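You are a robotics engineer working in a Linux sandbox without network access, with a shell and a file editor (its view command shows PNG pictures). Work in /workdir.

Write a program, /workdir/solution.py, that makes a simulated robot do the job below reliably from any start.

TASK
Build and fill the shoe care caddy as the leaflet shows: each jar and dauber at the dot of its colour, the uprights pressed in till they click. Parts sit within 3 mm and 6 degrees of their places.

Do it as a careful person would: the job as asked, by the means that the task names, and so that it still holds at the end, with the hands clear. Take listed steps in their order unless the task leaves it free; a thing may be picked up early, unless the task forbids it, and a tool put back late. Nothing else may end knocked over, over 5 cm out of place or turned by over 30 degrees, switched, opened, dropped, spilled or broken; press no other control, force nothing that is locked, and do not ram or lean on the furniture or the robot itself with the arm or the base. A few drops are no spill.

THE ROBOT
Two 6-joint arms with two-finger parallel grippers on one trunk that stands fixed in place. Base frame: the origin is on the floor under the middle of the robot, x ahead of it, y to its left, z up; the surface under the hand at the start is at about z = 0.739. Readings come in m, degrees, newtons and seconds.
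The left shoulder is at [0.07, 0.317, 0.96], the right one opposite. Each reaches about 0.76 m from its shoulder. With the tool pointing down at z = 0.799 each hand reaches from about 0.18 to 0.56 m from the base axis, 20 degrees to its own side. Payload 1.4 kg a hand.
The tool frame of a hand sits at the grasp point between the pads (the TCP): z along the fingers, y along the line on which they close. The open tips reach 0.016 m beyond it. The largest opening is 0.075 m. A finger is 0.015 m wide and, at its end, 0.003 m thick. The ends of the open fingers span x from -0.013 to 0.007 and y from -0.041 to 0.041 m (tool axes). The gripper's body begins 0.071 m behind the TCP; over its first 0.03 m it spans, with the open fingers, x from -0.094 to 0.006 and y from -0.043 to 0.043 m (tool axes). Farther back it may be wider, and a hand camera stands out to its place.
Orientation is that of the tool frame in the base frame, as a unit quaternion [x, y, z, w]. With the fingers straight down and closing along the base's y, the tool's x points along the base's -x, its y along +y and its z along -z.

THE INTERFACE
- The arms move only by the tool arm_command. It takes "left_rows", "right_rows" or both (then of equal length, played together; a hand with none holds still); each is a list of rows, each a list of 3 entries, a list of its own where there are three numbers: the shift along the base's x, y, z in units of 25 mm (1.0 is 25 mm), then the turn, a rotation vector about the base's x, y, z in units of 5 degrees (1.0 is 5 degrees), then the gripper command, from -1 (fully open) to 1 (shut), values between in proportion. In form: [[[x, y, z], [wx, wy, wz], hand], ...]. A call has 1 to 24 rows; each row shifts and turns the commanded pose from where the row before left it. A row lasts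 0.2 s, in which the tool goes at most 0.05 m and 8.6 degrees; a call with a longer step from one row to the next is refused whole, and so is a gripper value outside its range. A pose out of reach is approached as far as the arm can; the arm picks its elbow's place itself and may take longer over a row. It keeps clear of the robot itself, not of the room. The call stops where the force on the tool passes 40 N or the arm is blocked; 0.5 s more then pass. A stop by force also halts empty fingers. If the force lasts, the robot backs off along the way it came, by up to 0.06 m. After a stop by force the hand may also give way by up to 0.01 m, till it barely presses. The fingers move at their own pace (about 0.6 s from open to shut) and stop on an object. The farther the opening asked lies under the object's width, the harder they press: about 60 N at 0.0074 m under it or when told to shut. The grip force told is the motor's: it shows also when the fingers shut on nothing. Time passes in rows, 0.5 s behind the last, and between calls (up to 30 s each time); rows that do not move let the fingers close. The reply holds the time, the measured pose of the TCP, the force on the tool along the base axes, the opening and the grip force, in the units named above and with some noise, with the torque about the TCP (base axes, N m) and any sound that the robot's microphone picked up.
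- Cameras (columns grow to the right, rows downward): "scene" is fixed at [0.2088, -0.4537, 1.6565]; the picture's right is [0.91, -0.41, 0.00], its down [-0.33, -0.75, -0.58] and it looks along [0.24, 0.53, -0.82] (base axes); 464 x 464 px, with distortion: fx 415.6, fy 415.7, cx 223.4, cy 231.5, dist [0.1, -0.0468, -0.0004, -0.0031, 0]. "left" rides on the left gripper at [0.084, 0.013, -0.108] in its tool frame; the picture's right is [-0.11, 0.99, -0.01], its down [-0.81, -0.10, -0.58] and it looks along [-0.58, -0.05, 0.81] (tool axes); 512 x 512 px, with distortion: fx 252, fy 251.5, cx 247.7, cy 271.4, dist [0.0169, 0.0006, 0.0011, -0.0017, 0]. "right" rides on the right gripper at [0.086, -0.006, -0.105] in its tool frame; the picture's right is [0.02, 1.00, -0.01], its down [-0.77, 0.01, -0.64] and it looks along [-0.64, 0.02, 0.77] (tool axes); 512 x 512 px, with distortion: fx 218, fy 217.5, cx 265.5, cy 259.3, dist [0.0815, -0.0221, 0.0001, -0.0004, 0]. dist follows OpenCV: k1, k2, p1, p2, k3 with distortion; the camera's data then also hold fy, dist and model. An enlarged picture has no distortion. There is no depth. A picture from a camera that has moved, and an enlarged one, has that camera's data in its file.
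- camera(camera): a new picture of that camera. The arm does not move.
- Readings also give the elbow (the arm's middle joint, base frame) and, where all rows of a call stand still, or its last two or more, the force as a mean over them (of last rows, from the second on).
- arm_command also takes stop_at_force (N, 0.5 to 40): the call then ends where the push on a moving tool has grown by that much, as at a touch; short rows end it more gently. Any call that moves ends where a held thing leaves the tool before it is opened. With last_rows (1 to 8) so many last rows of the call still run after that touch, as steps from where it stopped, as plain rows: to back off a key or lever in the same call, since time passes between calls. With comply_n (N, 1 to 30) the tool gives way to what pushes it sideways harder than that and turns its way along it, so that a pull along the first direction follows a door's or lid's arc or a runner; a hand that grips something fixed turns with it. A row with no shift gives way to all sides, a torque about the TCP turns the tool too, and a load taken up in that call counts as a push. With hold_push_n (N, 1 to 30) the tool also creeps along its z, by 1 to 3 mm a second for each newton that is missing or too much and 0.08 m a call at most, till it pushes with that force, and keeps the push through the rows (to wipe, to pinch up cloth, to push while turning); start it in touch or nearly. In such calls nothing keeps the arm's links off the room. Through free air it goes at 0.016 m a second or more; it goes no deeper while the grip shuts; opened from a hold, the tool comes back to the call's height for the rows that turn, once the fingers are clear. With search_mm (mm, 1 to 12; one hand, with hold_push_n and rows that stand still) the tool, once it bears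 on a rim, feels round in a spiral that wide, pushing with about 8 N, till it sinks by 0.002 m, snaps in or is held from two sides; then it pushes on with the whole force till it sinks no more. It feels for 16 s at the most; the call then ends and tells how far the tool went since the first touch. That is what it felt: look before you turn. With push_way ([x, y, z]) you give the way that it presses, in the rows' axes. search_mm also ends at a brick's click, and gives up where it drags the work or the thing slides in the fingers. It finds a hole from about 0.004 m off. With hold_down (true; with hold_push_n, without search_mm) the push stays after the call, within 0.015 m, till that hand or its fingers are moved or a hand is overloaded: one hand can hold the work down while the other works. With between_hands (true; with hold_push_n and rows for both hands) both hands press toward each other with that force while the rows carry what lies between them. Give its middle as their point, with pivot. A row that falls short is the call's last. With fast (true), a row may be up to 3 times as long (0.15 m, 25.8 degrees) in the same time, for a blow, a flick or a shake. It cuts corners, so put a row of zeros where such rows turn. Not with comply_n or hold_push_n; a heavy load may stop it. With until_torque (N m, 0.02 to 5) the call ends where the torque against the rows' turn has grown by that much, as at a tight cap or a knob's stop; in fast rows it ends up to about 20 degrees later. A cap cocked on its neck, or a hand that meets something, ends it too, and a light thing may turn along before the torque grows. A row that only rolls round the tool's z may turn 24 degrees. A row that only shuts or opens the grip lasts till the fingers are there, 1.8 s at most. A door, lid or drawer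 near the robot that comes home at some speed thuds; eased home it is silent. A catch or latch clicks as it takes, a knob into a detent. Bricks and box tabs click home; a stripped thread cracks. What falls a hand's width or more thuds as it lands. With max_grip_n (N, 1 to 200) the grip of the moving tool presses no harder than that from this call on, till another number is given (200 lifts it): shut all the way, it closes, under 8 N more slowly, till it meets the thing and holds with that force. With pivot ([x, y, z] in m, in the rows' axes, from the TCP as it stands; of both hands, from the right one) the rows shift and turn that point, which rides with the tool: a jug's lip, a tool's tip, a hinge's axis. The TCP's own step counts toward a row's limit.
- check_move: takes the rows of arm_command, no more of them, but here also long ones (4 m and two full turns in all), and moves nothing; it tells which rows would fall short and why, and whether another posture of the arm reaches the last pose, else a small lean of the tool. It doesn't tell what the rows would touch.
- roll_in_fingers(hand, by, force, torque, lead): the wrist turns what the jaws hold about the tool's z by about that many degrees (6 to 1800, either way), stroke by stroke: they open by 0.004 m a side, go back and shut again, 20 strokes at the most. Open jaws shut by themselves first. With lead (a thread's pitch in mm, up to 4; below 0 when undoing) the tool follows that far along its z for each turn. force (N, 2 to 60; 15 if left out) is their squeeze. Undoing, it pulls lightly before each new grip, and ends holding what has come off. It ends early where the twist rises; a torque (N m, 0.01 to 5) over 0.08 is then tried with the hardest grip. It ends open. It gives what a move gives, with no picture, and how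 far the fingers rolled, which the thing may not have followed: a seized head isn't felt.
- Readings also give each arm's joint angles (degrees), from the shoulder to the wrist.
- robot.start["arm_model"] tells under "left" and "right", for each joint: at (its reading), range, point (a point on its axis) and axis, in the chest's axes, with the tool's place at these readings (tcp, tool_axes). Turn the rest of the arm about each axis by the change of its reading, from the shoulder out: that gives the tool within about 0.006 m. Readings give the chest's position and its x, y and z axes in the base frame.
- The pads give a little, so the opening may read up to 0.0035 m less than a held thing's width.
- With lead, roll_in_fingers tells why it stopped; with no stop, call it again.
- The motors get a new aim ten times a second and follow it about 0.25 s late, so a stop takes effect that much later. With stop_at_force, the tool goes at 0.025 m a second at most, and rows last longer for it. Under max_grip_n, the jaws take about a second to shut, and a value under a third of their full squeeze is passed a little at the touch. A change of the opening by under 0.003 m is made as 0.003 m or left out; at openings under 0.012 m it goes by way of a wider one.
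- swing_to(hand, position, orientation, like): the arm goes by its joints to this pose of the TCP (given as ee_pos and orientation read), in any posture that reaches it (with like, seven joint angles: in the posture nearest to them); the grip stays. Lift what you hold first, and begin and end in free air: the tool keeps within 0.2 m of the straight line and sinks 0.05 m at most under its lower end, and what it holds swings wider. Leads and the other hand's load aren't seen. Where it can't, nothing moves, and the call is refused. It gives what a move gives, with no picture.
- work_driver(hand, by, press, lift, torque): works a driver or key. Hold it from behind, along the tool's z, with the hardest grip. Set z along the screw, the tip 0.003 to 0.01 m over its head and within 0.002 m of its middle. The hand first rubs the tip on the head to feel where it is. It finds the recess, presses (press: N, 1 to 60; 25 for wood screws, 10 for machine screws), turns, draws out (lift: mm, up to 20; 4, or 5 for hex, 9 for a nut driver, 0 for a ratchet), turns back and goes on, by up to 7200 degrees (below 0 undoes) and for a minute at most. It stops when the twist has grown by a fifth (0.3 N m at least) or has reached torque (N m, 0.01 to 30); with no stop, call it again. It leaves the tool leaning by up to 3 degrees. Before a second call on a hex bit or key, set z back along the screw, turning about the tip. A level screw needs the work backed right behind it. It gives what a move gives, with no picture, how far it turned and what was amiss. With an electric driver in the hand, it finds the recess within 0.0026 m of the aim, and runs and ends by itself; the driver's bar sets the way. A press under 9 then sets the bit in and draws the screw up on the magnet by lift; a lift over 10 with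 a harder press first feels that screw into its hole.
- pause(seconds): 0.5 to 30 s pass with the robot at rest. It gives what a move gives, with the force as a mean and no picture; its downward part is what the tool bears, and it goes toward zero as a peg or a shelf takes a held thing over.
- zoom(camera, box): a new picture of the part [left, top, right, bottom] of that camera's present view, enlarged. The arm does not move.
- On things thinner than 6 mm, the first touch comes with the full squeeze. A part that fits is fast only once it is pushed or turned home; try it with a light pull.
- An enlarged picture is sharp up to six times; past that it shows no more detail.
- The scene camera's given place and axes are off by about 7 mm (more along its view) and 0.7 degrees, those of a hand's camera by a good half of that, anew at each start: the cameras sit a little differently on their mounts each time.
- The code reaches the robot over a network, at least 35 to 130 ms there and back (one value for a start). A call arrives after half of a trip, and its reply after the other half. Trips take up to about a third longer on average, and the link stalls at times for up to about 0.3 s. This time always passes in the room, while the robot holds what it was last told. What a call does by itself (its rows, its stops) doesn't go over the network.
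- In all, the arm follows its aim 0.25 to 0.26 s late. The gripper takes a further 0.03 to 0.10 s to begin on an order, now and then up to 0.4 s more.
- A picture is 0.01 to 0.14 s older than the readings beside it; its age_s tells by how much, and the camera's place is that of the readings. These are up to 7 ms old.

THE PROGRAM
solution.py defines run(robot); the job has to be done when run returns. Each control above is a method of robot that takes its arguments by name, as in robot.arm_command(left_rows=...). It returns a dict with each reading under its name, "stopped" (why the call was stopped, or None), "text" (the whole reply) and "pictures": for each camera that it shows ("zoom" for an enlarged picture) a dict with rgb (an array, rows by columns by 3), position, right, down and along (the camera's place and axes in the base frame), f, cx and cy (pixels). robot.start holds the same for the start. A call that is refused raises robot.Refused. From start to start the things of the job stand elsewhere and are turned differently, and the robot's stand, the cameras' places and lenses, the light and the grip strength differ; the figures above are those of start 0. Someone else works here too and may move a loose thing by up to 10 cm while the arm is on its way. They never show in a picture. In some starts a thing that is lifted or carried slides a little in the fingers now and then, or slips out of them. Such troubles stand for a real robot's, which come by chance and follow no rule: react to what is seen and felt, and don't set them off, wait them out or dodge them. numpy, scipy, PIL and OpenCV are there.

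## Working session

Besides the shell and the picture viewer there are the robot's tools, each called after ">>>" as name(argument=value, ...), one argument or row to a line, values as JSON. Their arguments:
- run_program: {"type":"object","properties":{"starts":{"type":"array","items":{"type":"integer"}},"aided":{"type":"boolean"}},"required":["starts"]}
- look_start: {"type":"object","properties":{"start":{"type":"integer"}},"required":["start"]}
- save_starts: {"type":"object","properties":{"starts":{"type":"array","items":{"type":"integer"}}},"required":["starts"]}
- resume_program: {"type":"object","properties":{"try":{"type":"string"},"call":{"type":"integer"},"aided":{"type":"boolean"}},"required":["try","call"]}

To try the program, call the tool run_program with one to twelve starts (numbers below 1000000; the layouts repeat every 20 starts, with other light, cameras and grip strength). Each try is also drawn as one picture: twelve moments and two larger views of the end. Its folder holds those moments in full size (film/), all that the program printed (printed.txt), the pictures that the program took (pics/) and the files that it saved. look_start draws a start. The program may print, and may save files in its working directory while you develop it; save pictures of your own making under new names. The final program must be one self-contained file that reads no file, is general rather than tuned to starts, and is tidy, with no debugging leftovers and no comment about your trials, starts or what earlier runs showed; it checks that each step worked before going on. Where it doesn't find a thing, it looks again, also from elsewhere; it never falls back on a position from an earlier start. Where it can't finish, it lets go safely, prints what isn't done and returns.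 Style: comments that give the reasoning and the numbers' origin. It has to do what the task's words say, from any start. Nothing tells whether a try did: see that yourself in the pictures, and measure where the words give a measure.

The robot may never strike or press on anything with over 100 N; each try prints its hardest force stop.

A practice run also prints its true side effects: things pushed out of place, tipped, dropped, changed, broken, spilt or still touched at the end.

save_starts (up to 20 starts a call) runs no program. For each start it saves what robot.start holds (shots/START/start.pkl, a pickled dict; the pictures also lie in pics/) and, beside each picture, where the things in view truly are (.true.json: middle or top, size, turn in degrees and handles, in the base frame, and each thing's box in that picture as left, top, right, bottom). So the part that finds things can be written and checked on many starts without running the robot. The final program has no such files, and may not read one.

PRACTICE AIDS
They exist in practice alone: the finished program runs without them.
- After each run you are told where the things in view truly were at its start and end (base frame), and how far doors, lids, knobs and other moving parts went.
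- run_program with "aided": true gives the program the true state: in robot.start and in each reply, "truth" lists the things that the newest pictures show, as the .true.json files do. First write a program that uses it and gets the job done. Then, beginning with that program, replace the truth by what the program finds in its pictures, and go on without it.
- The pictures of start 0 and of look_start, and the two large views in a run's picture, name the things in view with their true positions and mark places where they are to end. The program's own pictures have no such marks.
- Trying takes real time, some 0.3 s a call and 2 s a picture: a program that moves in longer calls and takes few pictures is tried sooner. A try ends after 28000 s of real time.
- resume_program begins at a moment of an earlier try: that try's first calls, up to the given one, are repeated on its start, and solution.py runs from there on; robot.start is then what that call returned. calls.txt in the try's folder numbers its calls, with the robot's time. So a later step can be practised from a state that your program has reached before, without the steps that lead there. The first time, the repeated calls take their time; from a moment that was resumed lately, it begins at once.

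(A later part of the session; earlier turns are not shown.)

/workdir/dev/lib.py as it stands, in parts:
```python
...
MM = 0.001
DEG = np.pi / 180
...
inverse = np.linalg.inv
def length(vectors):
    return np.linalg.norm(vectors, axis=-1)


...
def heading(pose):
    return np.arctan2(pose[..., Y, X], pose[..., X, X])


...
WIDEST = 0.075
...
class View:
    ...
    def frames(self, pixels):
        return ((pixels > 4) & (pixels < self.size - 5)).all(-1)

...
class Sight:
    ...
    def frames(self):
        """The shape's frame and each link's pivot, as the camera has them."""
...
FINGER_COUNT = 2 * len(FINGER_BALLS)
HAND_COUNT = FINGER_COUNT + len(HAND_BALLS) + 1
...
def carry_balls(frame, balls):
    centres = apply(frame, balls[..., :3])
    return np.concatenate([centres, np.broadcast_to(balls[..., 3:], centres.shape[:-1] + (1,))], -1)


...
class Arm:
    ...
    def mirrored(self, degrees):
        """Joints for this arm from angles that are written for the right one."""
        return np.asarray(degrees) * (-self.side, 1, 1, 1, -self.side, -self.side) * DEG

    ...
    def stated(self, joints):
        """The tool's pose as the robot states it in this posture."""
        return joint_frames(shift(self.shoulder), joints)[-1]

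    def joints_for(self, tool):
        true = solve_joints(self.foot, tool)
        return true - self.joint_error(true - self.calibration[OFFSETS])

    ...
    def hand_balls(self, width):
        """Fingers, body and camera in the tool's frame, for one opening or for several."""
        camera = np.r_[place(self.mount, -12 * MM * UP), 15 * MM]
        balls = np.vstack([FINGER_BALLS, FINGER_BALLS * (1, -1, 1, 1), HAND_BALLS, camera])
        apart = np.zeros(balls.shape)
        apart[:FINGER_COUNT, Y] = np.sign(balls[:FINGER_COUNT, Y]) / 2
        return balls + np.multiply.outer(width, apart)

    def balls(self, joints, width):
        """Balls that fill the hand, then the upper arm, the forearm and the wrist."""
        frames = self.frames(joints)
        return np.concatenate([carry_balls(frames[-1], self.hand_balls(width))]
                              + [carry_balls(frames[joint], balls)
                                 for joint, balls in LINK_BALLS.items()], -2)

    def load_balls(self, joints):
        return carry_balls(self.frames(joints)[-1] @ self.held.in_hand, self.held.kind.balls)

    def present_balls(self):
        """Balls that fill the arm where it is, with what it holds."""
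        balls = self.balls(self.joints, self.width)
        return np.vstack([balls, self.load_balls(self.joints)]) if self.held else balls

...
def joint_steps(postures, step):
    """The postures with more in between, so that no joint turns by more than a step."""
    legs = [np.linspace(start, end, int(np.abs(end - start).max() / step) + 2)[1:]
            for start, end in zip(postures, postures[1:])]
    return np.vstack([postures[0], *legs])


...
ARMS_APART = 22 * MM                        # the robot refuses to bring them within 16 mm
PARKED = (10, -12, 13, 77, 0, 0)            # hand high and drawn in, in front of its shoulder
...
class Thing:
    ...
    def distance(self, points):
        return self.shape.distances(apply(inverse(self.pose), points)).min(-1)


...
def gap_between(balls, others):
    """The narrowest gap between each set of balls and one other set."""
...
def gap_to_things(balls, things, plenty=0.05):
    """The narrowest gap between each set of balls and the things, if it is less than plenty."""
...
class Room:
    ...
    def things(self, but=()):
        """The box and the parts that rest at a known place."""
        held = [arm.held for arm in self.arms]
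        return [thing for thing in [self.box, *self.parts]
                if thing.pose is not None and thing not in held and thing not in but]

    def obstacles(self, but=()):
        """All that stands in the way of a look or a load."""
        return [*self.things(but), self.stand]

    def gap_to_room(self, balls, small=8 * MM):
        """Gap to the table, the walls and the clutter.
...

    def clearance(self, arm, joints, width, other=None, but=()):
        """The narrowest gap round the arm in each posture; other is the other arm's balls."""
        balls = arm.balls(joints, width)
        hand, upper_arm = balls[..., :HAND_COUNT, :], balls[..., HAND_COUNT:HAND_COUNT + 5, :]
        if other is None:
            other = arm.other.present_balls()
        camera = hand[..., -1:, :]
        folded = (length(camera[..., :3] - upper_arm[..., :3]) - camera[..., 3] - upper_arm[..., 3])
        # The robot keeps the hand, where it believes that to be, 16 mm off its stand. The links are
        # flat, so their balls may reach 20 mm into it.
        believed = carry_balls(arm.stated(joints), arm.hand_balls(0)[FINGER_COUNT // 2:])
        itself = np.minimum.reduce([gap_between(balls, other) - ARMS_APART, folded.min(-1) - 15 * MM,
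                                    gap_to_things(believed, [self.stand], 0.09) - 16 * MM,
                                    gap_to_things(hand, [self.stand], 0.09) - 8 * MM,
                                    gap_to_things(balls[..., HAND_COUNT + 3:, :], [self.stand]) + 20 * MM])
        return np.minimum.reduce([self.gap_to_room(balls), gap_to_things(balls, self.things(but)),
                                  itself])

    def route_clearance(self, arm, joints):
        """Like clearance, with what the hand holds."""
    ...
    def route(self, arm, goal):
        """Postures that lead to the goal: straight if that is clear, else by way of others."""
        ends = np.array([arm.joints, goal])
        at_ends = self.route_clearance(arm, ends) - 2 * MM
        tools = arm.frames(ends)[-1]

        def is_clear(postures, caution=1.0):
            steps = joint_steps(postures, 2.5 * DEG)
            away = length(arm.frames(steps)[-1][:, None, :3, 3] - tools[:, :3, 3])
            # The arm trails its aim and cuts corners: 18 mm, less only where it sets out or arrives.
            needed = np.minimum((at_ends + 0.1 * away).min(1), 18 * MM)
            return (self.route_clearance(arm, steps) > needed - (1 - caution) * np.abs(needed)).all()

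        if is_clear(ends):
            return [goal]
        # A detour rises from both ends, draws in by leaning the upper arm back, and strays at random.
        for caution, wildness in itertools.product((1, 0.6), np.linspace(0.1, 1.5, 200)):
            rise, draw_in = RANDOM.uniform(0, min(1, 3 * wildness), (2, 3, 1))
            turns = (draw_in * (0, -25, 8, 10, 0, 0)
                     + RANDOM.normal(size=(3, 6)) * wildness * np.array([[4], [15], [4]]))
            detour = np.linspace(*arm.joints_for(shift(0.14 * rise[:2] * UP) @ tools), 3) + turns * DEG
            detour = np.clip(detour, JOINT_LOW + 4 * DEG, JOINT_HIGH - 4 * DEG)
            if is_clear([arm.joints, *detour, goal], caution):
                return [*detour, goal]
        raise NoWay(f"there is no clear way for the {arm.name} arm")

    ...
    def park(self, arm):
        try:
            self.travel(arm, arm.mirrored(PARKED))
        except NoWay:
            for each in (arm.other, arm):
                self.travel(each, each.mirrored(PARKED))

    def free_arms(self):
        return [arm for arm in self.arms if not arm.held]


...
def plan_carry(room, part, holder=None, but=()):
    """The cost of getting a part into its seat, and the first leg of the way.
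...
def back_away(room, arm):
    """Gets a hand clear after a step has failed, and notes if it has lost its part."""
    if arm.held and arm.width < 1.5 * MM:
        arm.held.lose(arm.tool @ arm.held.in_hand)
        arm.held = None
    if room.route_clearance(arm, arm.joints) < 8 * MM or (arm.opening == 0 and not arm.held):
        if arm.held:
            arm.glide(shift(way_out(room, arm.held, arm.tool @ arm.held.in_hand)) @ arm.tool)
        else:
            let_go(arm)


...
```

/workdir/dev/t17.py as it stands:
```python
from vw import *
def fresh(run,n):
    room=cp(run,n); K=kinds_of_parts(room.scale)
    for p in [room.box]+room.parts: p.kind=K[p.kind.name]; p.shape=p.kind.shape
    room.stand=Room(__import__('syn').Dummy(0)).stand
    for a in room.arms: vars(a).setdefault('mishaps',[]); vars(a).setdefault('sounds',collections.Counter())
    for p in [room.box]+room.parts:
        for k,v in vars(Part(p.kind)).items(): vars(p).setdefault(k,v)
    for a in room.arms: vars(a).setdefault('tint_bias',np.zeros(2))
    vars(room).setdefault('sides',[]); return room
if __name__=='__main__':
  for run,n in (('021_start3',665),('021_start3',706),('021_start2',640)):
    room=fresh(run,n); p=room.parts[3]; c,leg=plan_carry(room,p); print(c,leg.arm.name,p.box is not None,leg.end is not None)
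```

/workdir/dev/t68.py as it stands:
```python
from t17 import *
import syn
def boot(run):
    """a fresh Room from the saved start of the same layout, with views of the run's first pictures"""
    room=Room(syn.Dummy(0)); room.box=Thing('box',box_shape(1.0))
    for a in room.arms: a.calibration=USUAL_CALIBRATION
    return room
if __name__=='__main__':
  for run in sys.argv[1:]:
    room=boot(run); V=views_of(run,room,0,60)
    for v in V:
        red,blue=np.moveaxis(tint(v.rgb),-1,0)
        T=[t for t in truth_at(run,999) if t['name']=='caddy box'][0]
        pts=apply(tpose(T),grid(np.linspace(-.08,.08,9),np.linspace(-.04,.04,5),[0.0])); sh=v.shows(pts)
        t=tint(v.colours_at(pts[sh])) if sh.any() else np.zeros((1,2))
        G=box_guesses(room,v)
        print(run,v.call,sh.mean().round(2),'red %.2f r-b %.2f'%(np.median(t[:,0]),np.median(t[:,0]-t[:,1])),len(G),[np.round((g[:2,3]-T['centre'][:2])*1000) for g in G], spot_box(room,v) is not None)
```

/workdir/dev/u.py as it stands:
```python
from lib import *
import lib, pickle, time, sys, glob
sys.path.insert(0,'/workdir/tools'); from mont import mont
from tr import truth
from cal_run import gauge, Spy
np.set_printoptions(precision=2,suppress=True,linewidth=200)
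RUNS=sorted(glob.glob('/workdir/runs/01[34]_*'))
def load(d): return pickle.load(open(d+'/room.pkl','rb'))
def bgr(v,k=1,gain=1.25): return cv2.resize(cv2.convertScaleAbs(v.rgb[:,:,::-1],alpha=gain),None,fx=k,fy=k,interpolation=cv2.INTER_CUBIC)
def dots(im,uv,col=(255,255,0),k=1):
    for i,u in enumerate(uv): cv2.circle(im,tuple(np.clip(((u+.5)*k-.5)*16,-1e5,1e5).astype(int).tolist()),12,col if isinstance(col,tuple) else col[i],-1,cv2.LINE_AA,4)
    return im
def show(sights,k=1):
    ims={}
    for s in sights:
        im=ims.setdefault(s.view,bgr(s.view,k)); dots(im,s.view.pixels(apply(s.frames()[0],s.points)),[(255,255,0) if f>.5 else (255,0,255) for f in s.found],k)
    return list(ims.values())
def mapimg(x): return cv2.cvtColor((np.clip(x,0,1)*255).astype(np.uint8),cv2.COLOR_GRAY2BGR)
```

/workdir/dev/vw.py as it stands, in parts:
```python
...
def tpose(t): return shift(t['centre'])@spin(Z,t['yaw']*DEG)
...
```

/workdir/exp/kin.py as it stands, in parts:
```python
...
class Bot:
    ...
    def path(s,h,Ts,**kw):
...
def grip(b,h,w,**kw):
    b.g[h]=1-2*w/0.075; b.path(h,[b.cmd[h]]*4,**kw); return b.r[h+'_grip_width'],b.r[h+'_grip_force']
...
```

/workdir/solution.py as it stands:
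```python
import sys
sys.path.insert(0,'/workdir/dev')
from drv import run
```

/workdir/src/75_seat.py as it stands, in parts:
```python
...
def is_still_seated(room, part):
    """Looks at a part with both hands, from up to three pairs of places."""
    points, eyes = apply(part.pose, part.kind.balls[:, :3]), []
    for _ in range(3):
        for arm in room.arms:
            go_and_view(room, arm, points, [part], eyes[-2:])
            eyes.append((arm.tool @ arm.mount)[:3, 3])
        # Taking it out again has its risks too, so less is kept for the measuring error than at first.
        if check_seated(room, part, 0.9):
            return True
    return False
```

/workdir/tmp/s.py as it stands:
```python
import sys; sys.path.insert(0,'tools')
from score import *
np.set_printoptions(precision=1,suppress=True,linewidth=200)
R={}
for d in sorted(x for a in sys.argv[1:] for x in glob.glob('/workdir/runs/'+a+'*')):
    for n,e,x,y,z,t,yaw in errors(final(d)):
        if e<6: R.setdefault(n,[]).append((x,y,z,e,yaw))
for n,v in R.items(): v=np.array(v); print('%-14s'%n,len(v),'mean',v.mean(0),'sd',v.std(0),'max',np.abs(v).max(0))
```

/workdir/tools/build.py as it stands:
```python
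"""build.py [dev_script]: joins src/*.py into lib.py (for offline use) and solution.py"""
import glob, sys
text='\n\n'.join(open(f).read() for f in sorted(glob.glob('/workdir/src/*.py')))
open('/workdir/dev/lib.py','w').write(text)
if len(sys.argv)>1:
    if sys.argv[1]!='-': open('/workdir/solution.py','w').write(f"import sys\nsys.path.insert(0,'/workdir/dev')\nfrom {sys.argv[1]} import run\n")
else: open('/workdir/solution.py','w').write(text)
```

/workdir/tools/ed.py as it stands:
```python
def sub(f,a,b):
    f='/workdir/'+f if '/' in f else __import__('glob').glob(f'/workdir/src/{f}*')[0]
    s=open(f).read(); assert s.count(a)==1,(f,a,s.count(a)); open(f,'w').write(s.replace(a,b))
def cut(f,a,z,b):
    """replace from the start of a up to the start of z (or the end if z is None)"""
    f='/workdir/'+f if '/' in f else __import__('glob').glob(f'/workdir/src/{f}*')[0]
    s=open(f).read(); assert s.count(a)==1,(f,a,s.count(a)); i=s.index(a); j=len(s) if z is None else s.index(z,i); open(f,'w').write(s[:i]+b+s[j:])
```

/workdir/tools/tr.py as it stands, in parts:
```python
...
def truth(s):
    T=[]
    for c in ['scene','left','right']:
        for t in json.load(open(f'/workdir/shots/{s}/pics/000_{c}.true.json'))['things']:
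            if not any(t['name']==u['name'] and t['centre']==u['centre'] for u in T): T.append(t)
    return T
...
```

View /workdir/tmp/a.png

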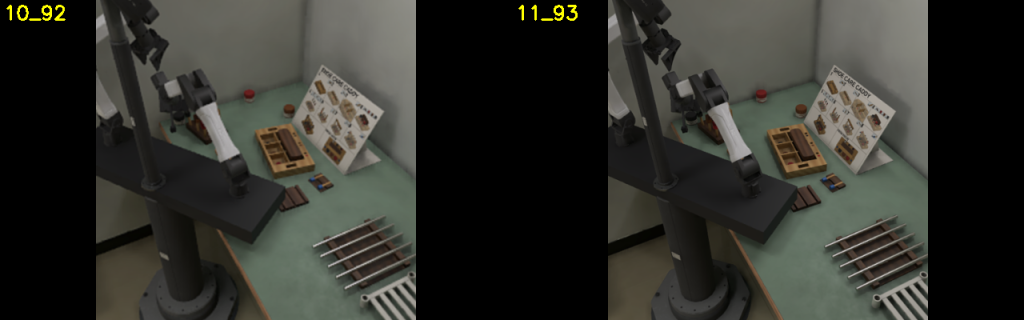

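```bash
cd /workdir && cat tools/hist.py; python tools/hist.py 042_start92 "dauber" | head -20;  python tools/hist.py 042_start92 "black" | head; cd dev; python mv.py 042_start92 464 476; grep -n "out of reach" -B6 ../runs/042_start80/log.txt | cut -c1-150
```

```text
"""hist.py run name...: how the true pose of things changed over the calls"""
import pickle,sys,glob
d=sorted(glob.glob('/workdir/runs/'+sys.argv[1]+'*'))[0]; T=pickle.load(open(d+'/truth.pkl','rb'))
for name in sys.argv[2:]:
    seen=[]; print(name,end=': ')
    for n,L in T:
        for t in L:
            if name in t['name']:
                c=[round(x*1000) for x in t['centre']]
                if all(max(abs(a-b) for a,b in zip(c,s))>4 for s in seen[-3:]): seen.append(c); print(n,*c,'t%d'%t['tilt'],end='; ')
    print()
dauber: 1 426 167 794 t0; 1 397 115 794 t0; 1 368 63 794 t0; 488 420 183 794 t9; 488 395 127 794 t3; 488 369 74 794 t3; 489 395 122 794 t2; 490 420 183 794 t9; 493 406 189 794 t8; 493 387 128 794 t0; 493 365 73 794 t0; 
black: 1 526 207 760 t0; 1 426 167 794 t0; 475 493 223 761 t1; 476 457 246 761 t2; 477 421 265 761 t1; 477 426 167 794 t0; 488 420 183 794 t9; 493 406 189 794 t8; 494 424 264 760 t0; 
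042_start92
465 r 26 q 9 -12 13 76 0 0 lead 0 0 -1 1 0 0 F2  arms 25 -55 11 stand 115 -9 tcp 269 -267 1025
466 l 16 q -16 48 -18 48 7 16 lead 0 0 1 -1 0 0 F1  arms 357 8 -18 stand 66 3 tcp 511 198 826
467 l 3 q -16 49 -18 47 7 16 lead 0 0 2 -1 0 0 F1  arms 357 8 -18 stand 65 3 tcp 512 198 821
469 l 4 q -15 51 -16 43 6 16 lead 0 0 1 -1 0 0 F2  arms 363 7 -18 stand 60 3 tcp 515 203 792
470 l 3 q -15 53 -17 43 7 16 lead 0 0 0 -1 0 0 F2  arms 364 7 -18 stand 63 3 tcp 517 204 784
471 l 3 q -15 53 -18 43 7 17 lead 0 0 1 -1 0 0 F2  arms 365 7 -18 stand 64 3 tcp 520 204 784
472 l 3 q -15 54 -18 42 7 17 lead 0 0 1 -1 0 0 F1  arms 365 7 -18 stand 66 3 tcp 521 204 777
473 l 1 q -14 54 -18 42 6 17 lead 0 0 1 -1 0 0 F3  arms 366 7 -18 stand 66 3 tcp 523 203 778
474 l 1 q -14 54 -18 42 6 17 lead 0 0 1 0 0 0 F3 black jar arms 366 7 -18 stand 66 3 tcp 522 203 778
475 l 6 q -13 47 -4 36 7 14 lead 0 0 1 0 0 0 F6 black jar arms 374 7 -18 stand 70 3 tcp 490 221 779
476 l 6 q -12 41 7 32 8 10 lead 0 0 1 0 0 0 F3 black jar arms 387 7 -18 stand 86 3 tcp 453 244 779
66-  378 off -0.2 0.1 0.3 rot 0.0 -0.2 -0.0 push 1 0 -3 m 84 90 90 94 90 85
67-SEATED 0.95 [-0.3  0.2  0.2  0.2  0.4 -0. ]
68-CHECKPOINT 383 brush cpu 189
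69-PLAN 4.7 right False
70-LAST LOOK 0.86 [ 0.7  1.   3.   0.  -0.   0.1]
71-GRASP 48.2 48.5
72:Trouble: the right arm was stopped: out of reach.
73:Trouble: the right arm was stopped: out of reach.
```

```bash
cd /workdir/dev && cat > t71.py <<'E'
from t17 import *
run='042_start92'
T=pickle.load(open('/workdir/runs/'+run+'/truth.pkl','rb'))
for n,L in T:
    if 481<=n<=494: print(n,[(t['name'][:9],*[round(x*1000) for x in t['centre']],round(t['tilt'])) for t in L if 'black d' in t['name'] or 'upright' in t['name'] or 'stand' in t['name'] or 'rack' in t['name'] and t['centre'][1]>0])
room=fresh(run,486)
for p in room.things(): print(p.name,(p.middle*1000).round(),p.racked)
p=next(p for p in room.parts if not p.done); c,leg=plan_carry(room,p); a=leg.arm
q=a.joints_for(leg.start@leg.grip['taking']@BACKED_OFF); print(c,a.name,(q/DEG).round())
a.other.joints=a.other.mirrored(PARKED)
B=a.balls(q,leg.grip['opening'])
for t in room.things(): 
    g=t.distance(B[:,:3])-B[:,3]
    if g.min()<.04: print(t.name,(g.min()*1000).round(),g.argmin()-HAND_COUNT)
print(room.clearance(a,q,.07))
E
python t71.py; ls ../runs/042_start92/film; sed -n 486,496p ../runs/042_start92/calls.txt
```

```text
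481 [('upright', 482, 123, 822, 0), ('upright', 435, 39, 822, 0)]
482 [('upright', 482, 123, 822, 0), ('upright', 435, 39, 822, 0)]
483 [('upright', 482, 123, 822, 0), ('upright', 435, 39, 822, 0)]
484 [('upright', 482, 123, 822, 0), ('upright', 435, 39, 822, 0)]
485 [('upright', 482, 123, 822, 0), ('upright', 435, 39, 822, 0)]
486 [('upright', 482, 123, 822, 0), ('upright', 435, 39, 822, 0)]
487 [('upright', 482, 123, 822, 0), ('upright', 435, 39, 822, 0)]
488 [('upright', 481, 138, 822, 3), ('upright', 436, 50, 822, 1)]
489 [('upright', 480, 135, 822, 1), ('upright', 436, 50, 822, 1)]
490 [('upright', 479, 134, 822, 0), ('upright', 436, 50, 822, 1)]
491 [('upright', 479, 134, 822, 0), ('upright', 435, 49, 822, 0)]
492 [('upright', 479, 136, 822, 0), ('upright', 435, 50, 822, 0)]
493 [('upright', 470, 147, 822, 0), ('upright', 434, 58, 822, 0)]
494 [('upright', 470, 147, 822, 0), ('upright', 434, 58, 822, 0)]
box [ 452. -276.  754.] False
long divider [ 446. -270.  758.] False
short divider [ 448. -221.  758.] False
short divider [ 398. -274.  758.] False
brush [ 471. -295.  768.] False
black jar [422. 263. 759.] False
brown jar [ 721. -169.  759.] False
red jar [747.  69. 759.] False
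black dauber [422. 166. 793.] True
brown dauber [393. 114. 793.] True
red dauber [364.  62. 793.] True
upright [431.  37. 821.] True
upright [478. 123. 821.] True
bar [ 251. -150.  743.] False
peg [ 364. -472.  748.] True
peg [ 340. -517.  747.] True
4.247105829983401 right [ 65.  61. -28.   6. -26.  25.]
black jar 18.0 -80
black dauber 18.0 -27
-0.015704885810613634
00_0s.png
01_28s.png
02_73s.png
03_99s.png
04_155s.png
05_204s.png
06_312s.png
07_392s.png
08_563s.png
09_695s.png
10_925s.png
11_937s.png
486 853.7 s zoom
487 878.3 s arm_command
488 884.5 s arm_command
489 885.3 s arm_command
490 886.3 s arm_command
491 888.0 s arm_command
492 888.8 s arm_command
493 890.6 s arm_command
494 891.3 s arm_command
495 892.1 s arm_command
496 892.9 s arm_command
```

```bash
cd /workdir/dev && python mv.py 042_start80 384 412; sed -n 72,80p ../runs/042_start80/log.txt
```

```text
042_start80
384 l 17 q -10 -12 14 76 0 0 lead 1 0 -1 1 0 0 F1  arms 66 -11 -18 stand 111 -11 tcp 271 254 1027
386 r 16 q 6 53 -16 5 -1 2 lead 0 1 -1 1 0 0 F4  arms 418 5 -20 stand 82 3 tcp 663 -240 819
388 r 4 q 6 60 -25 7 -1 2 lead 0 1 -1 1 0 0 F3  arms 419 5 -20 stand 97 3 tcp 685 -240 803
389 r 3 q 6 62 -28 8 -1 2 lead 0 1 -2 2 0 0 F3  arms 419 5 -20 stand 101 3 tcp 690 -240 796
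390 r 3 q 6 65 -32 10 -1 2 lead 0 1 -2 1 0 0 F3  arms 420 5 -20 stand 105 3 tcp 697 -240 791
391 r 1 q 6 65 -33 10 -1 2 lead 0 0 -1 1 0 0 F2  arms 421 5 -20 stand 106 3 tcp 699 -240 791
392 r 2 q 6 65 -32 10 -1 2 lead 0 0 -2 2 0 0 F4 brush arms 421 5 -20 stand 106 3 tcp 698 -240 792
393 r 3 q 5 64 -33 13 0 2 lead 0 0 -2 1 0 0 F7 brush arms 421 5 -20 stand 105 3 tcp 692 -241 795
394 r 5 q 5 63 -35 15 0 2 lead 0 -1 -2 0 0 0 F7 brush arms 421 5 -20 stand 103 3 tcp 695 -241 810
395 r 6 q 6 61 -37 17 0 2 lead 0 -1 -1 -1 0 0 F7 brush arms 419 5 -20 stand 100 3 tcp 701 -238 838
398 r 37 q 61 58 -38 44 -32 48 lead 0 0 0 0 0 0 F2 brush arms 16 10 -29 stand 69 3 tcp 392 156 842
399 l 1 q -10 -12 14 76 0 0 lead 1 0 -1 1 0 0 F1  arms 12 -29 10 stand 111 -11 tcp 271 254 1028
400 l 6 q -10 -11 2 86 0 0 lead 1 0 -1 1 0 0 F2  arms 42 -37 10 stand 119 -26 tcp 261 256 1073
401 l 5 q -10 -11 13 76 0 0 lead 1 0 0 0 0 0 F2  arms 14 -29 10 stand 112 -11 tcp 272 254 1031
403 r 26 q 59 57 -36 44 -31 46 lead 0 0 0 0 0 0 F3 brush arms 28 10 -29 stand 66 3 tcp 401 139 846
404 l 1 q -10 -11 13 76 0 0 lead 1 0 0 0 0 0 F1  arms 20 -29 10 stand 112 -11 tcp 272 254 1031
405 l 6 q -10 -11 2 86 0 0 lead 1 0 -1 1 0 0 F1  arms 51 -33 10 stand 118 -30 tcp 261 256 1074
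406 l 5 q -10 -11 13 76 0 0 lead 1 0 0 0 0 0 F3  arms 20 -29 10 stand 112 -11 tcp 272 254 1032
408 r 26 q 10 -11 10 78 0 1 lead 0 -1 3 -2 -1 -1 F2 brush arms 405 -18 -20 stand 115 -9 tcp 271 -264 1042
409 r 4 q 9 -11 12 77 0 0 lead 0 0 0 0 0 0 F1 brush arms 408 -18 -20 stand 113 -9 tcp 268 -269 1032
410 l 9 q -34 -16 0 81 -1 -31 lead 0 0 0 0 0 0 F1  arms 333 11 9 stand 122 -68 tcp 230 140 1114
Trouble: the right arm was stopped: out of reach.
Trouble: the right arm was stopped: out of reach.
CHECKPOINT 426 brush cpu 203
PLAN 6.2 right True
CLOSE brush 0.88 [1. 1. 0.]
CHECKPOINT 442 brush cpu 207
PLAN 1.8 left False
LAST LOOK 0.93 [ 0.8 -3.4  0.6  0.   0.  -0.2]
GRASP 48.1 48.5
```

```bash
cd /workdir/dev && cat > t72.py <<'E'
from t68 import *
room=boot(0); a=room.arms[1]
for q in ((10,-12,13,77,0,0),(10,-20,0,77,0,0),(10,-24,2,72,0,0),(10,-26,0,72,0,0),(10,-28,-5,72,0,0),(8,-30,5,70,0,0)):
    j=a.mirrored(q); B=a.balls(j,.075); a.other.joints=a.other.mirrored(q)
    print(q,(a.frames(j)[-1][:3,3]*1000).round(),'low %.0f'%((B[:HAND_COUNT,2]-B[:HAND_COUNT,3]).min()*1000),'x %.0f..%.0f'%((B[:,0]-B[:,3]).min()*1000,(B[:,0]+B[:,3]).max()*1000),'clear %.0f'%(room.clearance(a,j,.075)*1000),'wall %.0f'%(room.gap_to_room(B)*1000))
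E
python t72.py; grep -n PARKED ../src/*.py
```

```text
(10, -12, 13, 77, 0, 0) [ 272. -262. 1031.] low 1014 x -25..382 clear 32 wall 32
(10, -20, 0, 77, 0, 0) [ 286. -260. 1124.] low 1107 x -60..340 clear 30 wall 30
(10, -24, 2, 72, 0, 0) [ 291. -259. 1137.] low 1121 x -77..333 clear 29 wall 29
(10, -26, 0, 72, 0, 0) [ 286. -260. 1156.] low 1140 x -85..322 clear 28 wall 28
(10, -28, -5, 72, 0, 0) [ 280. -261. 1192.] low 1176 x -93..304 clear 27 wall 27
(8, -30, 5, 70, 0, 0) [ 277. -269. 1146.] low 1131 x -102..310 clear 26 wall 26
../src/50_room.py:9:PARKED = (10, -12, 13, 77, 0, 0)            # hand high and drawn in, in front of its shoulder
../src/50_room.py:212:            self.travel(arm, arm.mirrored(PARKED))
../src/50_room.py:215:                self.travel(each, each.mirrored(PARKED))
../src/65_plan.py:30:        parked = arm.other.balls(arm.other.mirrored(PARKED), 0)[FINGER_COUNT:]
```

```bash
cd /workdir && cat > tmp/e.py <<'E'
import sys; sys.path.insert(0,'tools')
from ed import *
sub('50','PARKED = (10, -12, 13, 77, 0, 0)            # hand high and drawn in, in front of its shoulder','PARKED = (10, -23, 2, 72, 0, 0)             # hand drawn in, so high that the other arm passes under it')
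sub('65','''        parked = arm.other.balls(arm.other.mirrored(PARKED), 0)[FINGER_COUNT:]
''','''        parked = arm.other.balls(arm.other.mirrored(PARKED), WIDEST)
        parked = np.vstack([parked[[0, FINGER_COUNT // 2]], parked[FINGER_COUNT:]])   # tips stand for fingers
''')
cut('50','    def clearance(self, arm, joints, width, other=None, but=()):','        if is_clear(ends):','''    def gaps(self, arm, joints, width, other=None, but=()):
        """The gaps round the arm in each posture: to the room, to the things and to the robot itself.

        other is the other arm's balls, if it will not stay where it is.
        """
        balls = arm.balls(joints, width)
        hand, upper_arm = balls[..., :HAND_COUNT, :], balls[..., HAND_COUNT:HAND_COUNT + 5, :]
        if other is None:
            other = arm.other.present_balls()
        camera = hand[..., -1:, :]
        folded = (length(camera[..., :3] - upper_arm[..., :3]) - camera[..., 3] - upper_arm[..., 3])
        # The robot keeps the hand, where it believes that to be, 16 mm off its stand. The links are
        # flat, so their balls may reach 20 mm into it.
        believed = carry_balls(arm.stated(joints), arm.hand_balls(0)[FINGER_COUNT // 2:])
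        itself = np.minimum.reduce([gap_between(balls, other) - ARMS_APART, folded.min(-1) - 15 * MM,
                                    gap_to_things(believed, [self.stand], 0.09) - 16 * MM,
                                    gap_to_things(hand, [self.stand], 0.09) - 8 * MM,
                                    gap_to_things(balls[..., HAND_COUNT + 3:, :], [self.stand]) + 20 * MM])
        return np.array([self.gap_to_room(balls), gap_to_things(balls, self.things(but)), itself])

    def clearance(self, arm, joints, width, other=None, but=()):
        """The narrowest of the gaps."""
        return self.gaps(arm, joints, width, other, but).min(0)

    def gaps_with_load(self, arm, joints):
        gaps = self.gaps(arm, joints, arm.width if arm.held else max(arm.width, arm.opening))
        if arm.held:
            load = arm.load_balls(joints)
            gaps = np.minimum(gaps, [self.gap_to_room(load, 0), gap_to_things(load, self.obstacles()),
                                     gap_between(load, arm.other.present_balls())])
        return gaps

    def route(self, arm, goal):
        """Postures that lead to the goal: straight if that is clear, else by way of others."""
        ends = np.array([arm.joints, goal])
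        at_ends = self.gaps_with_load(arm, ends) - 2 * MM
        # A tight end excuses a tight way there, but one overlap does not excuse another.
        at_ends = np.maximum(at_ends.min(0), np.minimum(at_ends, 0))
        tools = arm.frames(ends)[-1]

        def is_clear(postures, caution=1.0):
            steps = joint_steps(postures, 2.5 * DEG)
            away = length(arm.frames(steps)[-1][:, None, :3, 3] - tools[:, :3, 3])
            # The arm trails its aim and cuts corners: 18 mm, less only where it sets out or arrives.
            needed = np.minimum((at_ends[:, None] + 0.1 * away).min(-1), 18 * MM)
            return (self.gaps_with_load(arm, steps) > needed - (1 - caution) * np.abs(needed)).all()

''')
sub('70','room.route_clearance(arm, arm.joints) < 8 * MM','room.gaps_with_load(arm, arm.joints).min() < 8 * MM')
sub('50','''    def free_arms(self):''','''    def park_both(self):
        """An arm that the robot stops short of the other one is free once that one has gone."""
        with contextlib.suppress(Trouble):
            self.park(self.arms[0])
        for arm in self.arms[::-1]:
            self.park(arm)

    def free_arms(self):''')
sub('60','''        for arm in room.arms:
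            room.park(arm)
        # A missing''','''        room.park_both()
        # A missing''')
sub('80','''    for arm in room.arms:
        room.park(arm)
    views = calibrate''','''    room.park_both()
    views = calibrate''')
E
python tmp/e.py; grep -n "route_clearance" src/*.py dev/drv.py; cat src/75_seat.py
```

```text
# ------------------------------------------------------------------------------------------------
# Seating. The fits leave half a millimetre, less than the arms can be trusted for, so both cameras
# measure the part against the box at every step.
# ------------------------------------------------------------------------------------------------
# Jaws centre and square what they hold; it is free only to shift and turn between the pads.
CREEP_SPREAD = spread((1.5, 0.3, 1.5), (0.3, 2, 0.3))      # from one look to the next
GRIP_SPREAD = spread((2.5, 1.2, 2.5), (1, 3, 1))           # as it was taken
SLIP_SPREAD = spread((7, 1.2, 7), (4, 12, 1.5))            # when it has slid or cocked in the fingers
BOX_SPREAD = spread((2, 2, 0.01), (0.001, 0.001, 1))
SEATED_SPREAD = spread(0.8, 0.7)
LOADED_CAMERA_SPREAD = spread(2, 0.5)
PUSHES = (10, 16, 22, 28, 33)       # N; a push fit takes up to about 25, and the robot stops a call at 40
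CLEAR_OF_TENON = 40 * MM            # an opening; a finger that rubs tilts an upright out of its catch


class Watch:
    """A picture from each hand, with the box and the given parts in it fitted to both."""

    def __init__(self, room, points, parts):
        self.room = room
        self.views = {arm: arm.look_at(points, 0.035) for arm in room.arms}
        self.cameras = {arm: Link(view.pose, LOADED_CAMERA_SPREAD) for arm, view in self.views.items()}
        for widening, tries in ((1, 1), (4, 12)):
            self.box = Link(room.box.pose, widening * BOX_SPREAD)
            self.chains = {room.box: [self.box]} | {part: self.seated_chain(part) for part in parts}
            if best_of(tries, self.box, self.links(), lambda: self.fit(3 * MM, *self.chains), 0.7) > 0.5:
                return
        raise Trouble("the box is not where it was")

    def seated_chain(self, part, widening=1):
        return [self.box, Link(inverse(self.room.box.pose) @ seat_of(self.room, part), widening * SEATED_SPREAD)]

    def links(self):
        return [*self.cameras.values(), *(chain[-1] for chain in self.chains.values())]

    def fit(self, tolerance, *judged):
        """Fits all things together, and returns the match of those to be judged."""
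        hiding = {*self.room.obstacles(), *(arm.held for arm in self.views if arm.held)}
        sights = {thing: [Sight(view, thing.shape, self.cameras[arm], chain, hiding - {thing})
                          for arm, view in self.views.items()] for thing, chain in self.chains.items()}
        fit(sum(sights.values(), []), tolerance)
        # Each camera tells what the other one cannot, so the far one counts as much as the near one.
        sights = [sight for thing in judged for sight in sights[thing]]
        return np.average([match([sight]) for sight in sights],
                          weights=[np.clip(len(sight.points), 1, 60) ** 2 for sight in sights])

    def add(self, part, chain, tries, enough):
        """Fits one more part, which hangs on this chain of links. Returns its match."""
        self.chains[part] = chain
        best_of(tries, chain[-1], self.links(), lambda: self.fit(2 * MM, part), enough)
        part.pose = chain[0].pose @ chain[1].pose
        return self.fit(0.8 * MM, part)

    def grip_link(self, arm, sigma):
        """The link from a hand's camera to the part that it holds."""
        to_camera = inverse(self.views[arm].pose) @ arm.tool
        return Link(to_camera @ arm.held.in_hand, sigma, to_camera @ shift(PAD * MM * UP))

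    def add_held(self, arm, sigmas, enough=0.9):
        """Fits the part in a hand, allowing it ever more freedom till it matches well enough."""
        part, results = arm.held, []
        for sigma in sigmas:
            grip = self.grip_link(arm, sigma)
            tries = 40 if sigma is SLIP_SPREAD else 8
            # More freedom always matches a little better, so it has to earn its place.
            results.append((self.add(part, [self.cameras[arm], grip], tries, enough) - 0.04 * len(results), grip))
            if results[-1][0] > enough - 0.05:
                break
        grip = max(results, key=lambda result: result[0])[1]
        edges = self.add(part, [self.cameras[arm], grip], 1, enough)
        if edges < 0.35:
            raise Trouble(f"the {part.name} does not sit in the hand as it did")
        part.in_hand = inverse(arm.tool) @ self.views[arm].pose @ grip.pose
        return edges

    def check_slot(self, arm):
        """Its rack hides most of a short divider's slot; in the hand it is plain to see."""
        part, in_hand, matches = arm.held, arm.held.in_hand, []
        for part.in_hand in (in_hand @ END_FOR_END, in_hand):
            matches.append(self.add(part, [self.cameras[arm], self.grip_link(arm, GRIP_SPREAD)], 12, 1))
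        print("SLOT", np.round(matches, 2))
        if matches[0] > matches[1] + 0.02:
            part.in_hand = in_hand @ END_FOR_END
            raise Trouble(f"the {part.name} has its slot at the other end")

    def note_poses(self):
        for thing, chain in self.chains.items():
            thing.pose = functools.reduce(np.matmul, [link.pose for link in chain])


def seat_of(room, part):
    """The part's seat, turned to whichever of the poses that look alike is nearest to the part's."""
    seat = room.box.pose @ part.goal
    turn, count = heading(inverse(seat) @ part.pose), len(part.kind.turns)
    if count <= 2:
        turn = np.rint(turn * count / (2 * np.pi)) * 2 * np.pi / count
    return seat @ spin(Z, turn)


def is_in_place(room, part, share):
    """Whether a part is within this share of the 3 mm and 6 degrees that the task allows.

    Height is what the cameras measure worst, and a part that was felt to bear has no error in it.
    """
    middle = shift(part.shape.middle)
    miss = difference(seat_of(room, part) @ middle, part.pose @ middle)
    return length(miss[:3] * (1, 1, 0.6)) < share * 3 * MM and length(miss[3:]) < share * 6 * DEG


def leading_end(part):
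    return part.shape.corners[part.shape.corners[:, Z] < 0.5 * MM]


def seat_for_grip(room, arm):
    """The seat of the held part, turned as suits the way it is held."""
    choice = room.arms.index(arm), 0
    stop = seat_stop(room, arm.held, present_grip(arm), room.box.pose, [])
    return stop.pose_for(choice)


def carry_to_seat(room, arm):
    """Brings the part over its seat, and posts the other hand to watch."""
    part, grip, seat = arm.held, inverse(arm.held.in_hand), seat_for_grip(room, arm)
    # What has to be watched is how a part enters its guides, or, if it has none, how it comes to rest.
    poses = seat @ shift(np.outer((part.kind.entry * part.kind.guided, 0, part.kind.entry + HOVER), UP))
    postures = arm.joints_for(np.array([*poses @ grip, seat @ grip @ BACKED_OFF]))
    points = part.kind.balls[::3, :3]
    if part.kind.guided:
        points = np.vstack([points, np.resize(leading_end(part), (len(part.kind.balls) // 2, 3))])
    room.park(arm.other)
    room.travel(arm, postures[2])
    go_and_view(room, arm.other, apply(poses[0], points + 2 * MM * UP),
                eyes=[(arm.frames(postures[0])[-1] @ arm.mount)[:3, 3]],
                other=arm.balls(postures, arm.width))
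    arm.settle(poses[2] @ grip, 2 * MM)


def wiggle(arm, frame, radius):
    """Three circles about the frame's z axis; they find an opening, and break the friction in it."""
    angles = np.linspace(0, 6 * np.pi, 23)
    steps = spin(Z, angles)[:, :3, X] * radius * np.abs(np.sin(angles / 6))[:, None] ** 0.5
    arm.play(shift(steps @ frame[:3, :3].T) @ arm.aim)


def press_till_click(arm, free_lead, wanted, hardest=PUSHES[-1]):
    """Presses the upright in the jaws down till so many catches hold. Returns the last push."""
    start, push = arm.tool, 0
    for force in PUSHES:
        if arm.catches.holding < wanted and force <= hardest:
            joints, push = arm.joints_for(shift((arm.tool - start)[Z, 3] * UP) @ start), force
            arm.play([arm.pressing(joints, -each * UP) for each in (force - 3, force)])
    # Rocking frees an upright that is canted, but it would lever out one that has clicked before.
    if arm.catches.holding < wanted and arm.held:
        wiggle(arm, np.eye(4), 3 * MM)
    # Ease off in stages, or the wrist swings back.
    arm.play([advance(arm.stated_tool, free_lead + share * (arm.lead - free_lead)) for share in (0.7, 0.4, 0.1)])
    arm.play([advance(arm.stated_tool, free_lead)])
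    return push


def press_home(room, upright, wanted):
    """Takes a seated upright by its tenon and presses it a little harder than it needed at first.

    Returns whether the hand got away from it without levering it out again.
    """
    but = [upright]
    cost, leg = slide_leg(room, upright, holds_at(room, upright, upright.pose, but), upright.pose, upright.pose, but)
    if np.isinf(cost):
        raise Trouble("there is no way to press an upright again")
    close_in(room, upright, leg)
    free_lead = leg.arm.lead
    grasp(leg.arm, upright, leg.grip)
    leg.arm.held = None
    press_till_click(leg.arm, free_lead, wanted, upright.click_force + 6)
    holding = room.catches.holding
    let_go(leg.arm, CLEAR_OF_TENON)
    check_seated(room, upright)
    return room.catches.holding >= holding


class Fitting:
    """A held part on its way into its seat. Heights count from the seat, along the way in."""

    def __init__(self, room, arm):
        self.room, self.arm, self.part = room, arm, arm.held
        self.entry, self.play = self.part.kind.entry, self.part.kind.play
        self.free_lead = arm.lead
        self.expected = 0.98        # the match that the part should reach
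        self.look(GRIP_SPREAD)

    def look(self, sigma=CREEP_SPREAD):
        room, arm, part = self.room, self.arm, self.part
        part.pose = arm.tool @ part.in_hand
        watch = Watch(room, part.corners, part.mates)
        # Shade lowers the match as the part goes in, but only slowly; a sudden drop is a slip.
        self.expected = max(watch.add_held(arm, [sigma, SLIP_SPREAD], self.expected - 0.08),
                            self.expected - 0.03)
        if part.kind.name == "short divider" and sigma is GRIP_SPREAD:
            watch.check_slot(arm)
        watch.note_poses()
        # The mates have play in their own seats, and the part has to follow their tops.
        leans = [place(mate.pose - seat_of(room, mate), mate.shape.size * UP) for mate in part.mates]
        seat = shift(np.mean(leans or [0 * UP], 0)) @ seat_of(room, part)
        # The seat is counted from the part as it was seen, so that the arm's remaining error drops out.
        self.seat = arm.tool @ part.in_hand @ inverse(part.pose) @ seat

    def offsets(self):
        """Of the part's leading end from where it belongs: as last seen, plus what the arm did since."""
        end = leading_end(self.part)
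        return apply(inverse(self.seat) @ self.arm.tool @ self.part.in_hand, end) - end

    @property
    def height(self):
        return self.offsets()[:, Z].mean()

    @property
    def aside(self):
        return length(self.offsets()[:, :2]).max()

    def tool_for(self, height):
        return self.seat @ shift(height * UP) @ inverse(self.part.in_hand)

    def push(self):
        """The lead that contact has built up, in the seat's axes; 10 mm are 3 to 7 N."""
        return (self.arm.lead - self.free_lead)[:3] @ self.seat[:3, :3]

    def relax(self):
        self.arm.play([advance(self.arm.stated_tool, self.free_lead)])

    def draw_out(self):
        """Straight back without turning, since the part may still be in its guides."""
        self.relax()
        way = self.seat[:3, Z] * max(self.entry + 6 * MM - self.height, 0)
        self.arm.glide(shift(way) @ self.arm.tool, 4 * MM)
        self.expected = 0.98
        self.look(GRIP_SPREAD)

    def line_up(self, height):
        """Brings the part square over its opening. Fine moves hunt, so a few are as good as many."""
        arm = self.arm
        if arm.room(arm.joints_for(np.array([self.tool_for(0), self.tool_for(height)]))).min() < 0:
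            raise Trouble(f"the wrist cannot turn the {self.part.name} square as it sits in the hand")
        arm.settle(self.tool_for(height + 3 * MM), 1.2 * MM)
        self.look()
        for _ in range(3):
            if self.aside > self.play:
                arm.settle(self.tool_for(height), 0.6 * MM)
                self.look()
        self.free_lead = arm.lead
        if self.aside > self.play + 3 * MM:
            raise arm.mishap(f"the {self.part.name} does not line up with its seat")

    def push_in(self, bottom):
        """Goes in by steps. False if the part hangs up before it is down to the given height."""
        # No floor stops a peg, and the joints slip by half a millimetre too far, so it is aimed short.
        deepest, enough = np.array((0.4, 1.1) if self.part.kind.name == "peg" else (-2, 0.5)) * MM
        lined_up, stalls = self.tool_for(0), 0
        for _ in range(25):
            before = self.height
            self.arm.glide(self.tool_for(max(self.height - 5 * MM, deepest)), 2.5 * MM)
            self.look()
            if self.height < enough or (self.height < bottom and self.push()[Z] < -4 * MM):
                return True
            if self.height > max(before - MM, bottom):
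                wiggle(self.arm, self.seat, (3 + 1.5 * stalls) * MM)
                self.look()
            stalls = stalls + 1 if self.height > max(before - MM, bottom) else 0
            jammed = stalls > 2 or length(self.push()[:2]) > 10 * MM or self.push()[Z] < -20 * MM
            if jammed or length(difference(lined_up, self.tool_for(0))[3:]) > 10 * DEG:
                break
        return self.height < bottom

    def lower(self):
        """No walls guide a jar or the brush, so it is centred while it barely clears the floor."""
        for height, rounds in ((9 * MM, 1), (1.5 * MM, 4)):
            for allowed in np.linspace(0.8, 1.6, rounds) * MM:
                for _ in range(6):
                    # Once it bears on something, more corrections would only drag the box along.
                    if length(self.push()) > 12 * MM:
                        height = self.height + 1.5 * MM
                        self.relax()
                    if self.aside > allowed or abs(self.height - height) > 1.5 * MM:
                        self.arm.correct(self.tool_for(height))
                self.look()
                if self.aside < allowed + 0.3 * MM and self.height < height + 2 * MM:
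                    break
        return self.height < 7 * MM


def check_seated(room, part, share=0.75):
    """Measures a part against the box. A quarter of the task's tolerance is kept for the error of that."""
    watch = Watch(room, part.corners, part.mates)
    edges = watch.add(part, [watch.box, Link(part.local, 2 * SEATED_SPREAD)], 6, 0.85)
    watch.note_poses()
    print("SEATED", round(edges, 2), (twist(inverse(seat_of(room, part)) @ part.pose) / spread(1, 1)).round(1))
    return edges > 0.35 and is_in_place(room, part, share)


def seat_part(room, arm):
    """Puts the held part in, lets go, and looks whether it sits right."""
    fitting, part, wanted = Fitting(room, arm), arm.held, room.catches.holding + 1
    # An upright's catch holds it about 1.5 mm up until it is pressed.
    bottom = {"upright": 3.5, "peg": 1.8}.get(part.kind.name, 2.5) * MM
    for _ in range(4):
        fitting.line_up(fitting.entry + 2.5 * MM)
        if fitting.push_in(bottom) if part.kind.guided else fitting.lower():
            break
        fitting.draw_out()
    else:
        raise arm.mishap(f"the {part.name} hangs up short of its seat")
    clicks = part.kind.name == "upright"
    if clicks:
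        part.click_force = max(press_till_click(arm, fitting.free_lead, wanted), PUSHES[0])
    elif part.kind.guided:
        fitting.relax()
    silent = clicks and room.catches.holding < wanted
    part.tie_to(room.box)
    let_go(arm, CLEAR_OF_TENON * clicks)
    if not check_seated(room, part):
        raise Trouble(f"the {part.name} does not sit in its place")
    if silent:
        raise Trouble("the upright did not click")
    part.done = True


def is_still_seated(room, part):
    """Looks at a part with both hands, from up to three pairs of places."""
    points, eyes = apply(part.pose, part.kind.balls[:, :3]), []
    for _ in range(3):
        for arm in room.arms:
            go_and_view(room, arm, points, [part], eyes[-2:])
            eyes.append((arm.tool @ arm.mount)[:3, 3])
        # Taking it out again has its risks too, so less is kept for the measuring error than at first.
        if check_seated(room, part, 0.9):
            return True
    return False
```

```bash
cd /workdir && python tools/build.py - && grep -n "brush" -A16 runs/042_start82/log.txt | sed -n 1,70p | cut -c1-140 | grep -v CLOSE; tail -8 runs/042_start82/log.txt; cat > dev/t73.py <<'E'
"""true offset of a part in the box frame over the calls"""
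from vw import *
run,name=sys.argv[1:3]
T=pickle.load(open('/workdir/runs/'+run+'/truth.pkl','rb')); last=None
for n,L in T:
    b=[t for t in L if t['name']=='caddy box']; p=[t for t in L if name in t['name']]
    if b and p:
        r=inverse(tpose(b[0]))@tpose(p[0]); v=np.r_[r[:3,3]*1000,heading(r)/DEG]
        if length(v[:3])<150 and (last is None or abs(v-last)[:3].max()>.9): print(n,v.round(1),p[0]['tilt'],np.multiply(b[0]['centre'],1000)); last=v
E
cd dev; python t73.py 042_start82 brush
```

```text
16-BOX 547 19.2 [10.7 10.8]
17-LAST LOOK 0.92 [-1.9  1.7  0.1  0.   0.   0.1]
18-GRASP 10.1 10.3
20-CHECKPOINT 220 long divider cpu 170
--
65:CHECKPOINT 371 brush cpu 191
66-PLAN inf left False
67-LAST LOOK 0.87 [-0.6  1.2 -0.3 -0.5  0.2 -0.7]
68-GRASP 50.6 47.0
70:CHECKPOINT 399 brush cpu 194
71-PLAN 2.4 right False
72-LAST LOOK 0.18 [ 11.  -17.7  -0.   -0.   -0.   -0.8]
73:Trouble: the brush is not where it was.
76:CHECKPOINT 440 brush cpu 231
77-PLAN 4.1 right False
78-LAST LOOK 0.86 [ 0.8  0.2  0.3  0.6 -0.1  0.1]
79-GRASP 46.8 47.0
80-  468 off -0.3 -2.3 50.2 rot -1.1 -0.1 -0.0 push 0 0 0 m 69 75 79 93
81-  472 off 0.6 0.8 34.1 rot 0.3 -0.1 0.1 push -2 -0 -5 m 70 78 84 95
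82-  475 off 0.3 0.1 9.6 rot 0.4 -0.0 0.1 push 0 -0 -0 m 75 82 87 96
83-  480 off 0.0 -1.0 0.6 rot 0.0 -0.1 -0.3 push 0 1 1 m 81 81 84 96
84-  483 off -0.2 -1.1 0.6 rot 0.1 0.1 -0.4 push 0 1 1 m 81 80 85 96
85-  486 off -0.2 0.0 0.8 rot 0.1 0.1 -0.1 push 0 1 2 m 81 79 84 96
86-SEATED 0.78 [-0.2 -0.2  0.4  0.6  0.1 -0.3]
87-CHECKPOINT 490 black jar cpu 243
88-PLAN 1.5 left False
89-LAST LOOK 0.96 [-0.  -0.4 -0.1 -0.1 -0.  -0. ]
90-GRASP 49.7 51.3
91-  513 off 0.7 0.2 49.2 rot 0.2 0.7 -0.0 push 0 0 0 m 92 93 95 91
92-  517 off -0.6 -0.1 34.8 rot 0.2 0.2 -0.0 push -0 0 1 m 92 92 94 89
  1227 off -0.4 1.1 2.9 rot 0.5 -0.2 0.0 push 4 -1 -2 m 91 88 75 89 91 97
  1230 off 0.5 0.3 -0.2 rot -0.2 -0.1 -0.0 push 3 -1 -2 m 94 89 76 91 91 97
SEATED 0.97 [ 0.7 -0.4  0.3 -2.2 -2.  -0. ]
SEATED 0.84 [ 0.3 -0.1  0.5 -0.1 -0.  -0. ]
SEATED 0.86 [-0.2 -0.4  0.5  0.2  0.2 -0. ]
SEATED 0.87 [-0.7 -0.2  0.5  0.2  0.4 -0. ]
SEATED 0.69 [-2.3 -1.2  0.6 -0.9  0.1 -0.2]
The caddy is built and filled.
461 [ 58.4 -85.2  94.  178. ] 4 [360.  -3. 749.]
462 [ -4.5  23.8  61.  179. ] 2 [360.  -3. 749.]
464 [ -1.7  24.   62.  180. ] 2 [360.  -3. 749.]
466 [ -1.8  25.4  63.  180. ] 2 [360.  -3. 749.]
469 [ -0.5  26.9  53.  180. ] 1 [360.  -3. 749.]
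470 [ -1.9  26.8  47.  180. ] 0 [360.  -3. 749.]
473 [ -1.8  25.4  22.  179. ] 0 [360.  -3. 749.]
476 [ -1.8  25.4  14.  179. ] 0 [360.  -3. 749.]
477 [ -2.4  24.6  13.  179. ] 0 [360.  -3. 749.]
484 [ -2.5  26.   13.  179. ] 0 [360.  -3. 749.]
```

```bash
cd /workdir && tools/P 042_start82 1.2 1 w486 w490; grep -n -i "brush" src/25_kit.py; python tmp/s.py 041 042 | grep -i "brush\|jar"; python - <<'E'
import pickle,glob
for d in sorted(glob.glob('/workdir/runs/04[12]*')):
    T=pickle.load(open(d+'/truth.pkl','rb')); D={t['name']:t for n,L in T for t in L}
    b=[v for k,v in D.items() if 'brush' in k][0]
    print(d[-11:],D['caddy box']['size'],b['size'],round(b['size'][0]/D['caddy box']['size'][0],3))
E
```

```text
10:JAR_Y, BRUSH_Y, DAUBER_Y = -41.1, 24.8, 67.9
50:def brush_back():
149:    add("brush",
150:        [blocks([plank(171, 38, 0, 24.9)]).painted("black"), brush_back().painted("dark wood")],
brush          17 mean [-0.5  0.2  0.2  1.1  0.2] sd [0.9 0.7 0.4 0.7 0.6] max [3.2 1.8 0.8 3.2 1. ]
jar            48 mean [-0.1 -0.   0.   1.   0. ] sd [0.7 0.7 0.4 0.4 0. ] max [1.5 2.1 0.7 2.2 0. ]
041_start63 [0.267, 0.155, 0.035] [0.177, 0.044, 0.043] 0.663
041_start64 [0.297, 0.173, 0.038] [0.196, 0.049, 0.048] 0.66
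041_start68 [0.279, 0.162, 0.036] [0.184, 0.046, 0.045] 0.659
041_start70 [0.295, 0.172, 0.038] [0.195, 0.049, 0.048] 0.661
041_start71 [0.276, 0.161, 0.036] [0.183, 0.046, 0.045] 0.663
041_start72 [0.299, 0.174, 0.039] [0.198, 0.049, 0.048] 0.662
041_start73 [0.26, 0.151, 0.034] [0.172, 0.043, 0.042] 0.662
041_start74 [0.274, 0.16, 0.036] [0.182, 0.045, 0.044] 0.664
041_start75 [0.282, 0.164, 0.037] [0.187, 0.047, 0.046] 0.663
041_start85 [0.266, 0.155, 0.034] [0.176, 0.044, 0.043] 0.662
042_start66 [0.299, 0.174, 0.039] [0.198, 0.049, 0.048] 0.662
042_start67 [0.283, 0.165, 0.037] [0.187, 0.047, 0.046] 0.661
042_start69 [0.283, 0.165, 0.037] [0.187, 0.047, 0.046] 0.661
042_start76 [0.288, 0.168, 0.037] [0.191, 0.048, 0.047] 0.663
042_start77 [0.273, 0.159, 0.035] [0.181, 0.045, 0.044] 0.663
042_start78 [0.283, 0.165, 0.037] [0.187, 0.047, 0.046] 0.661
042_start79 [0.29, 0.169, 0.038] [0.192, 0.048, 0.047] 0.662
042_start80 [0.294, 0.171, 0.038] [0.195, 0.049, 0.048] 0.663
042_start82 [0.285, 0.166, 0.037] [0.188, 0.047, 0.046] 0.66
042_start92 [0.299, 0.174, 0.039] [0.198, 0.049, 0.048] 0.662
```

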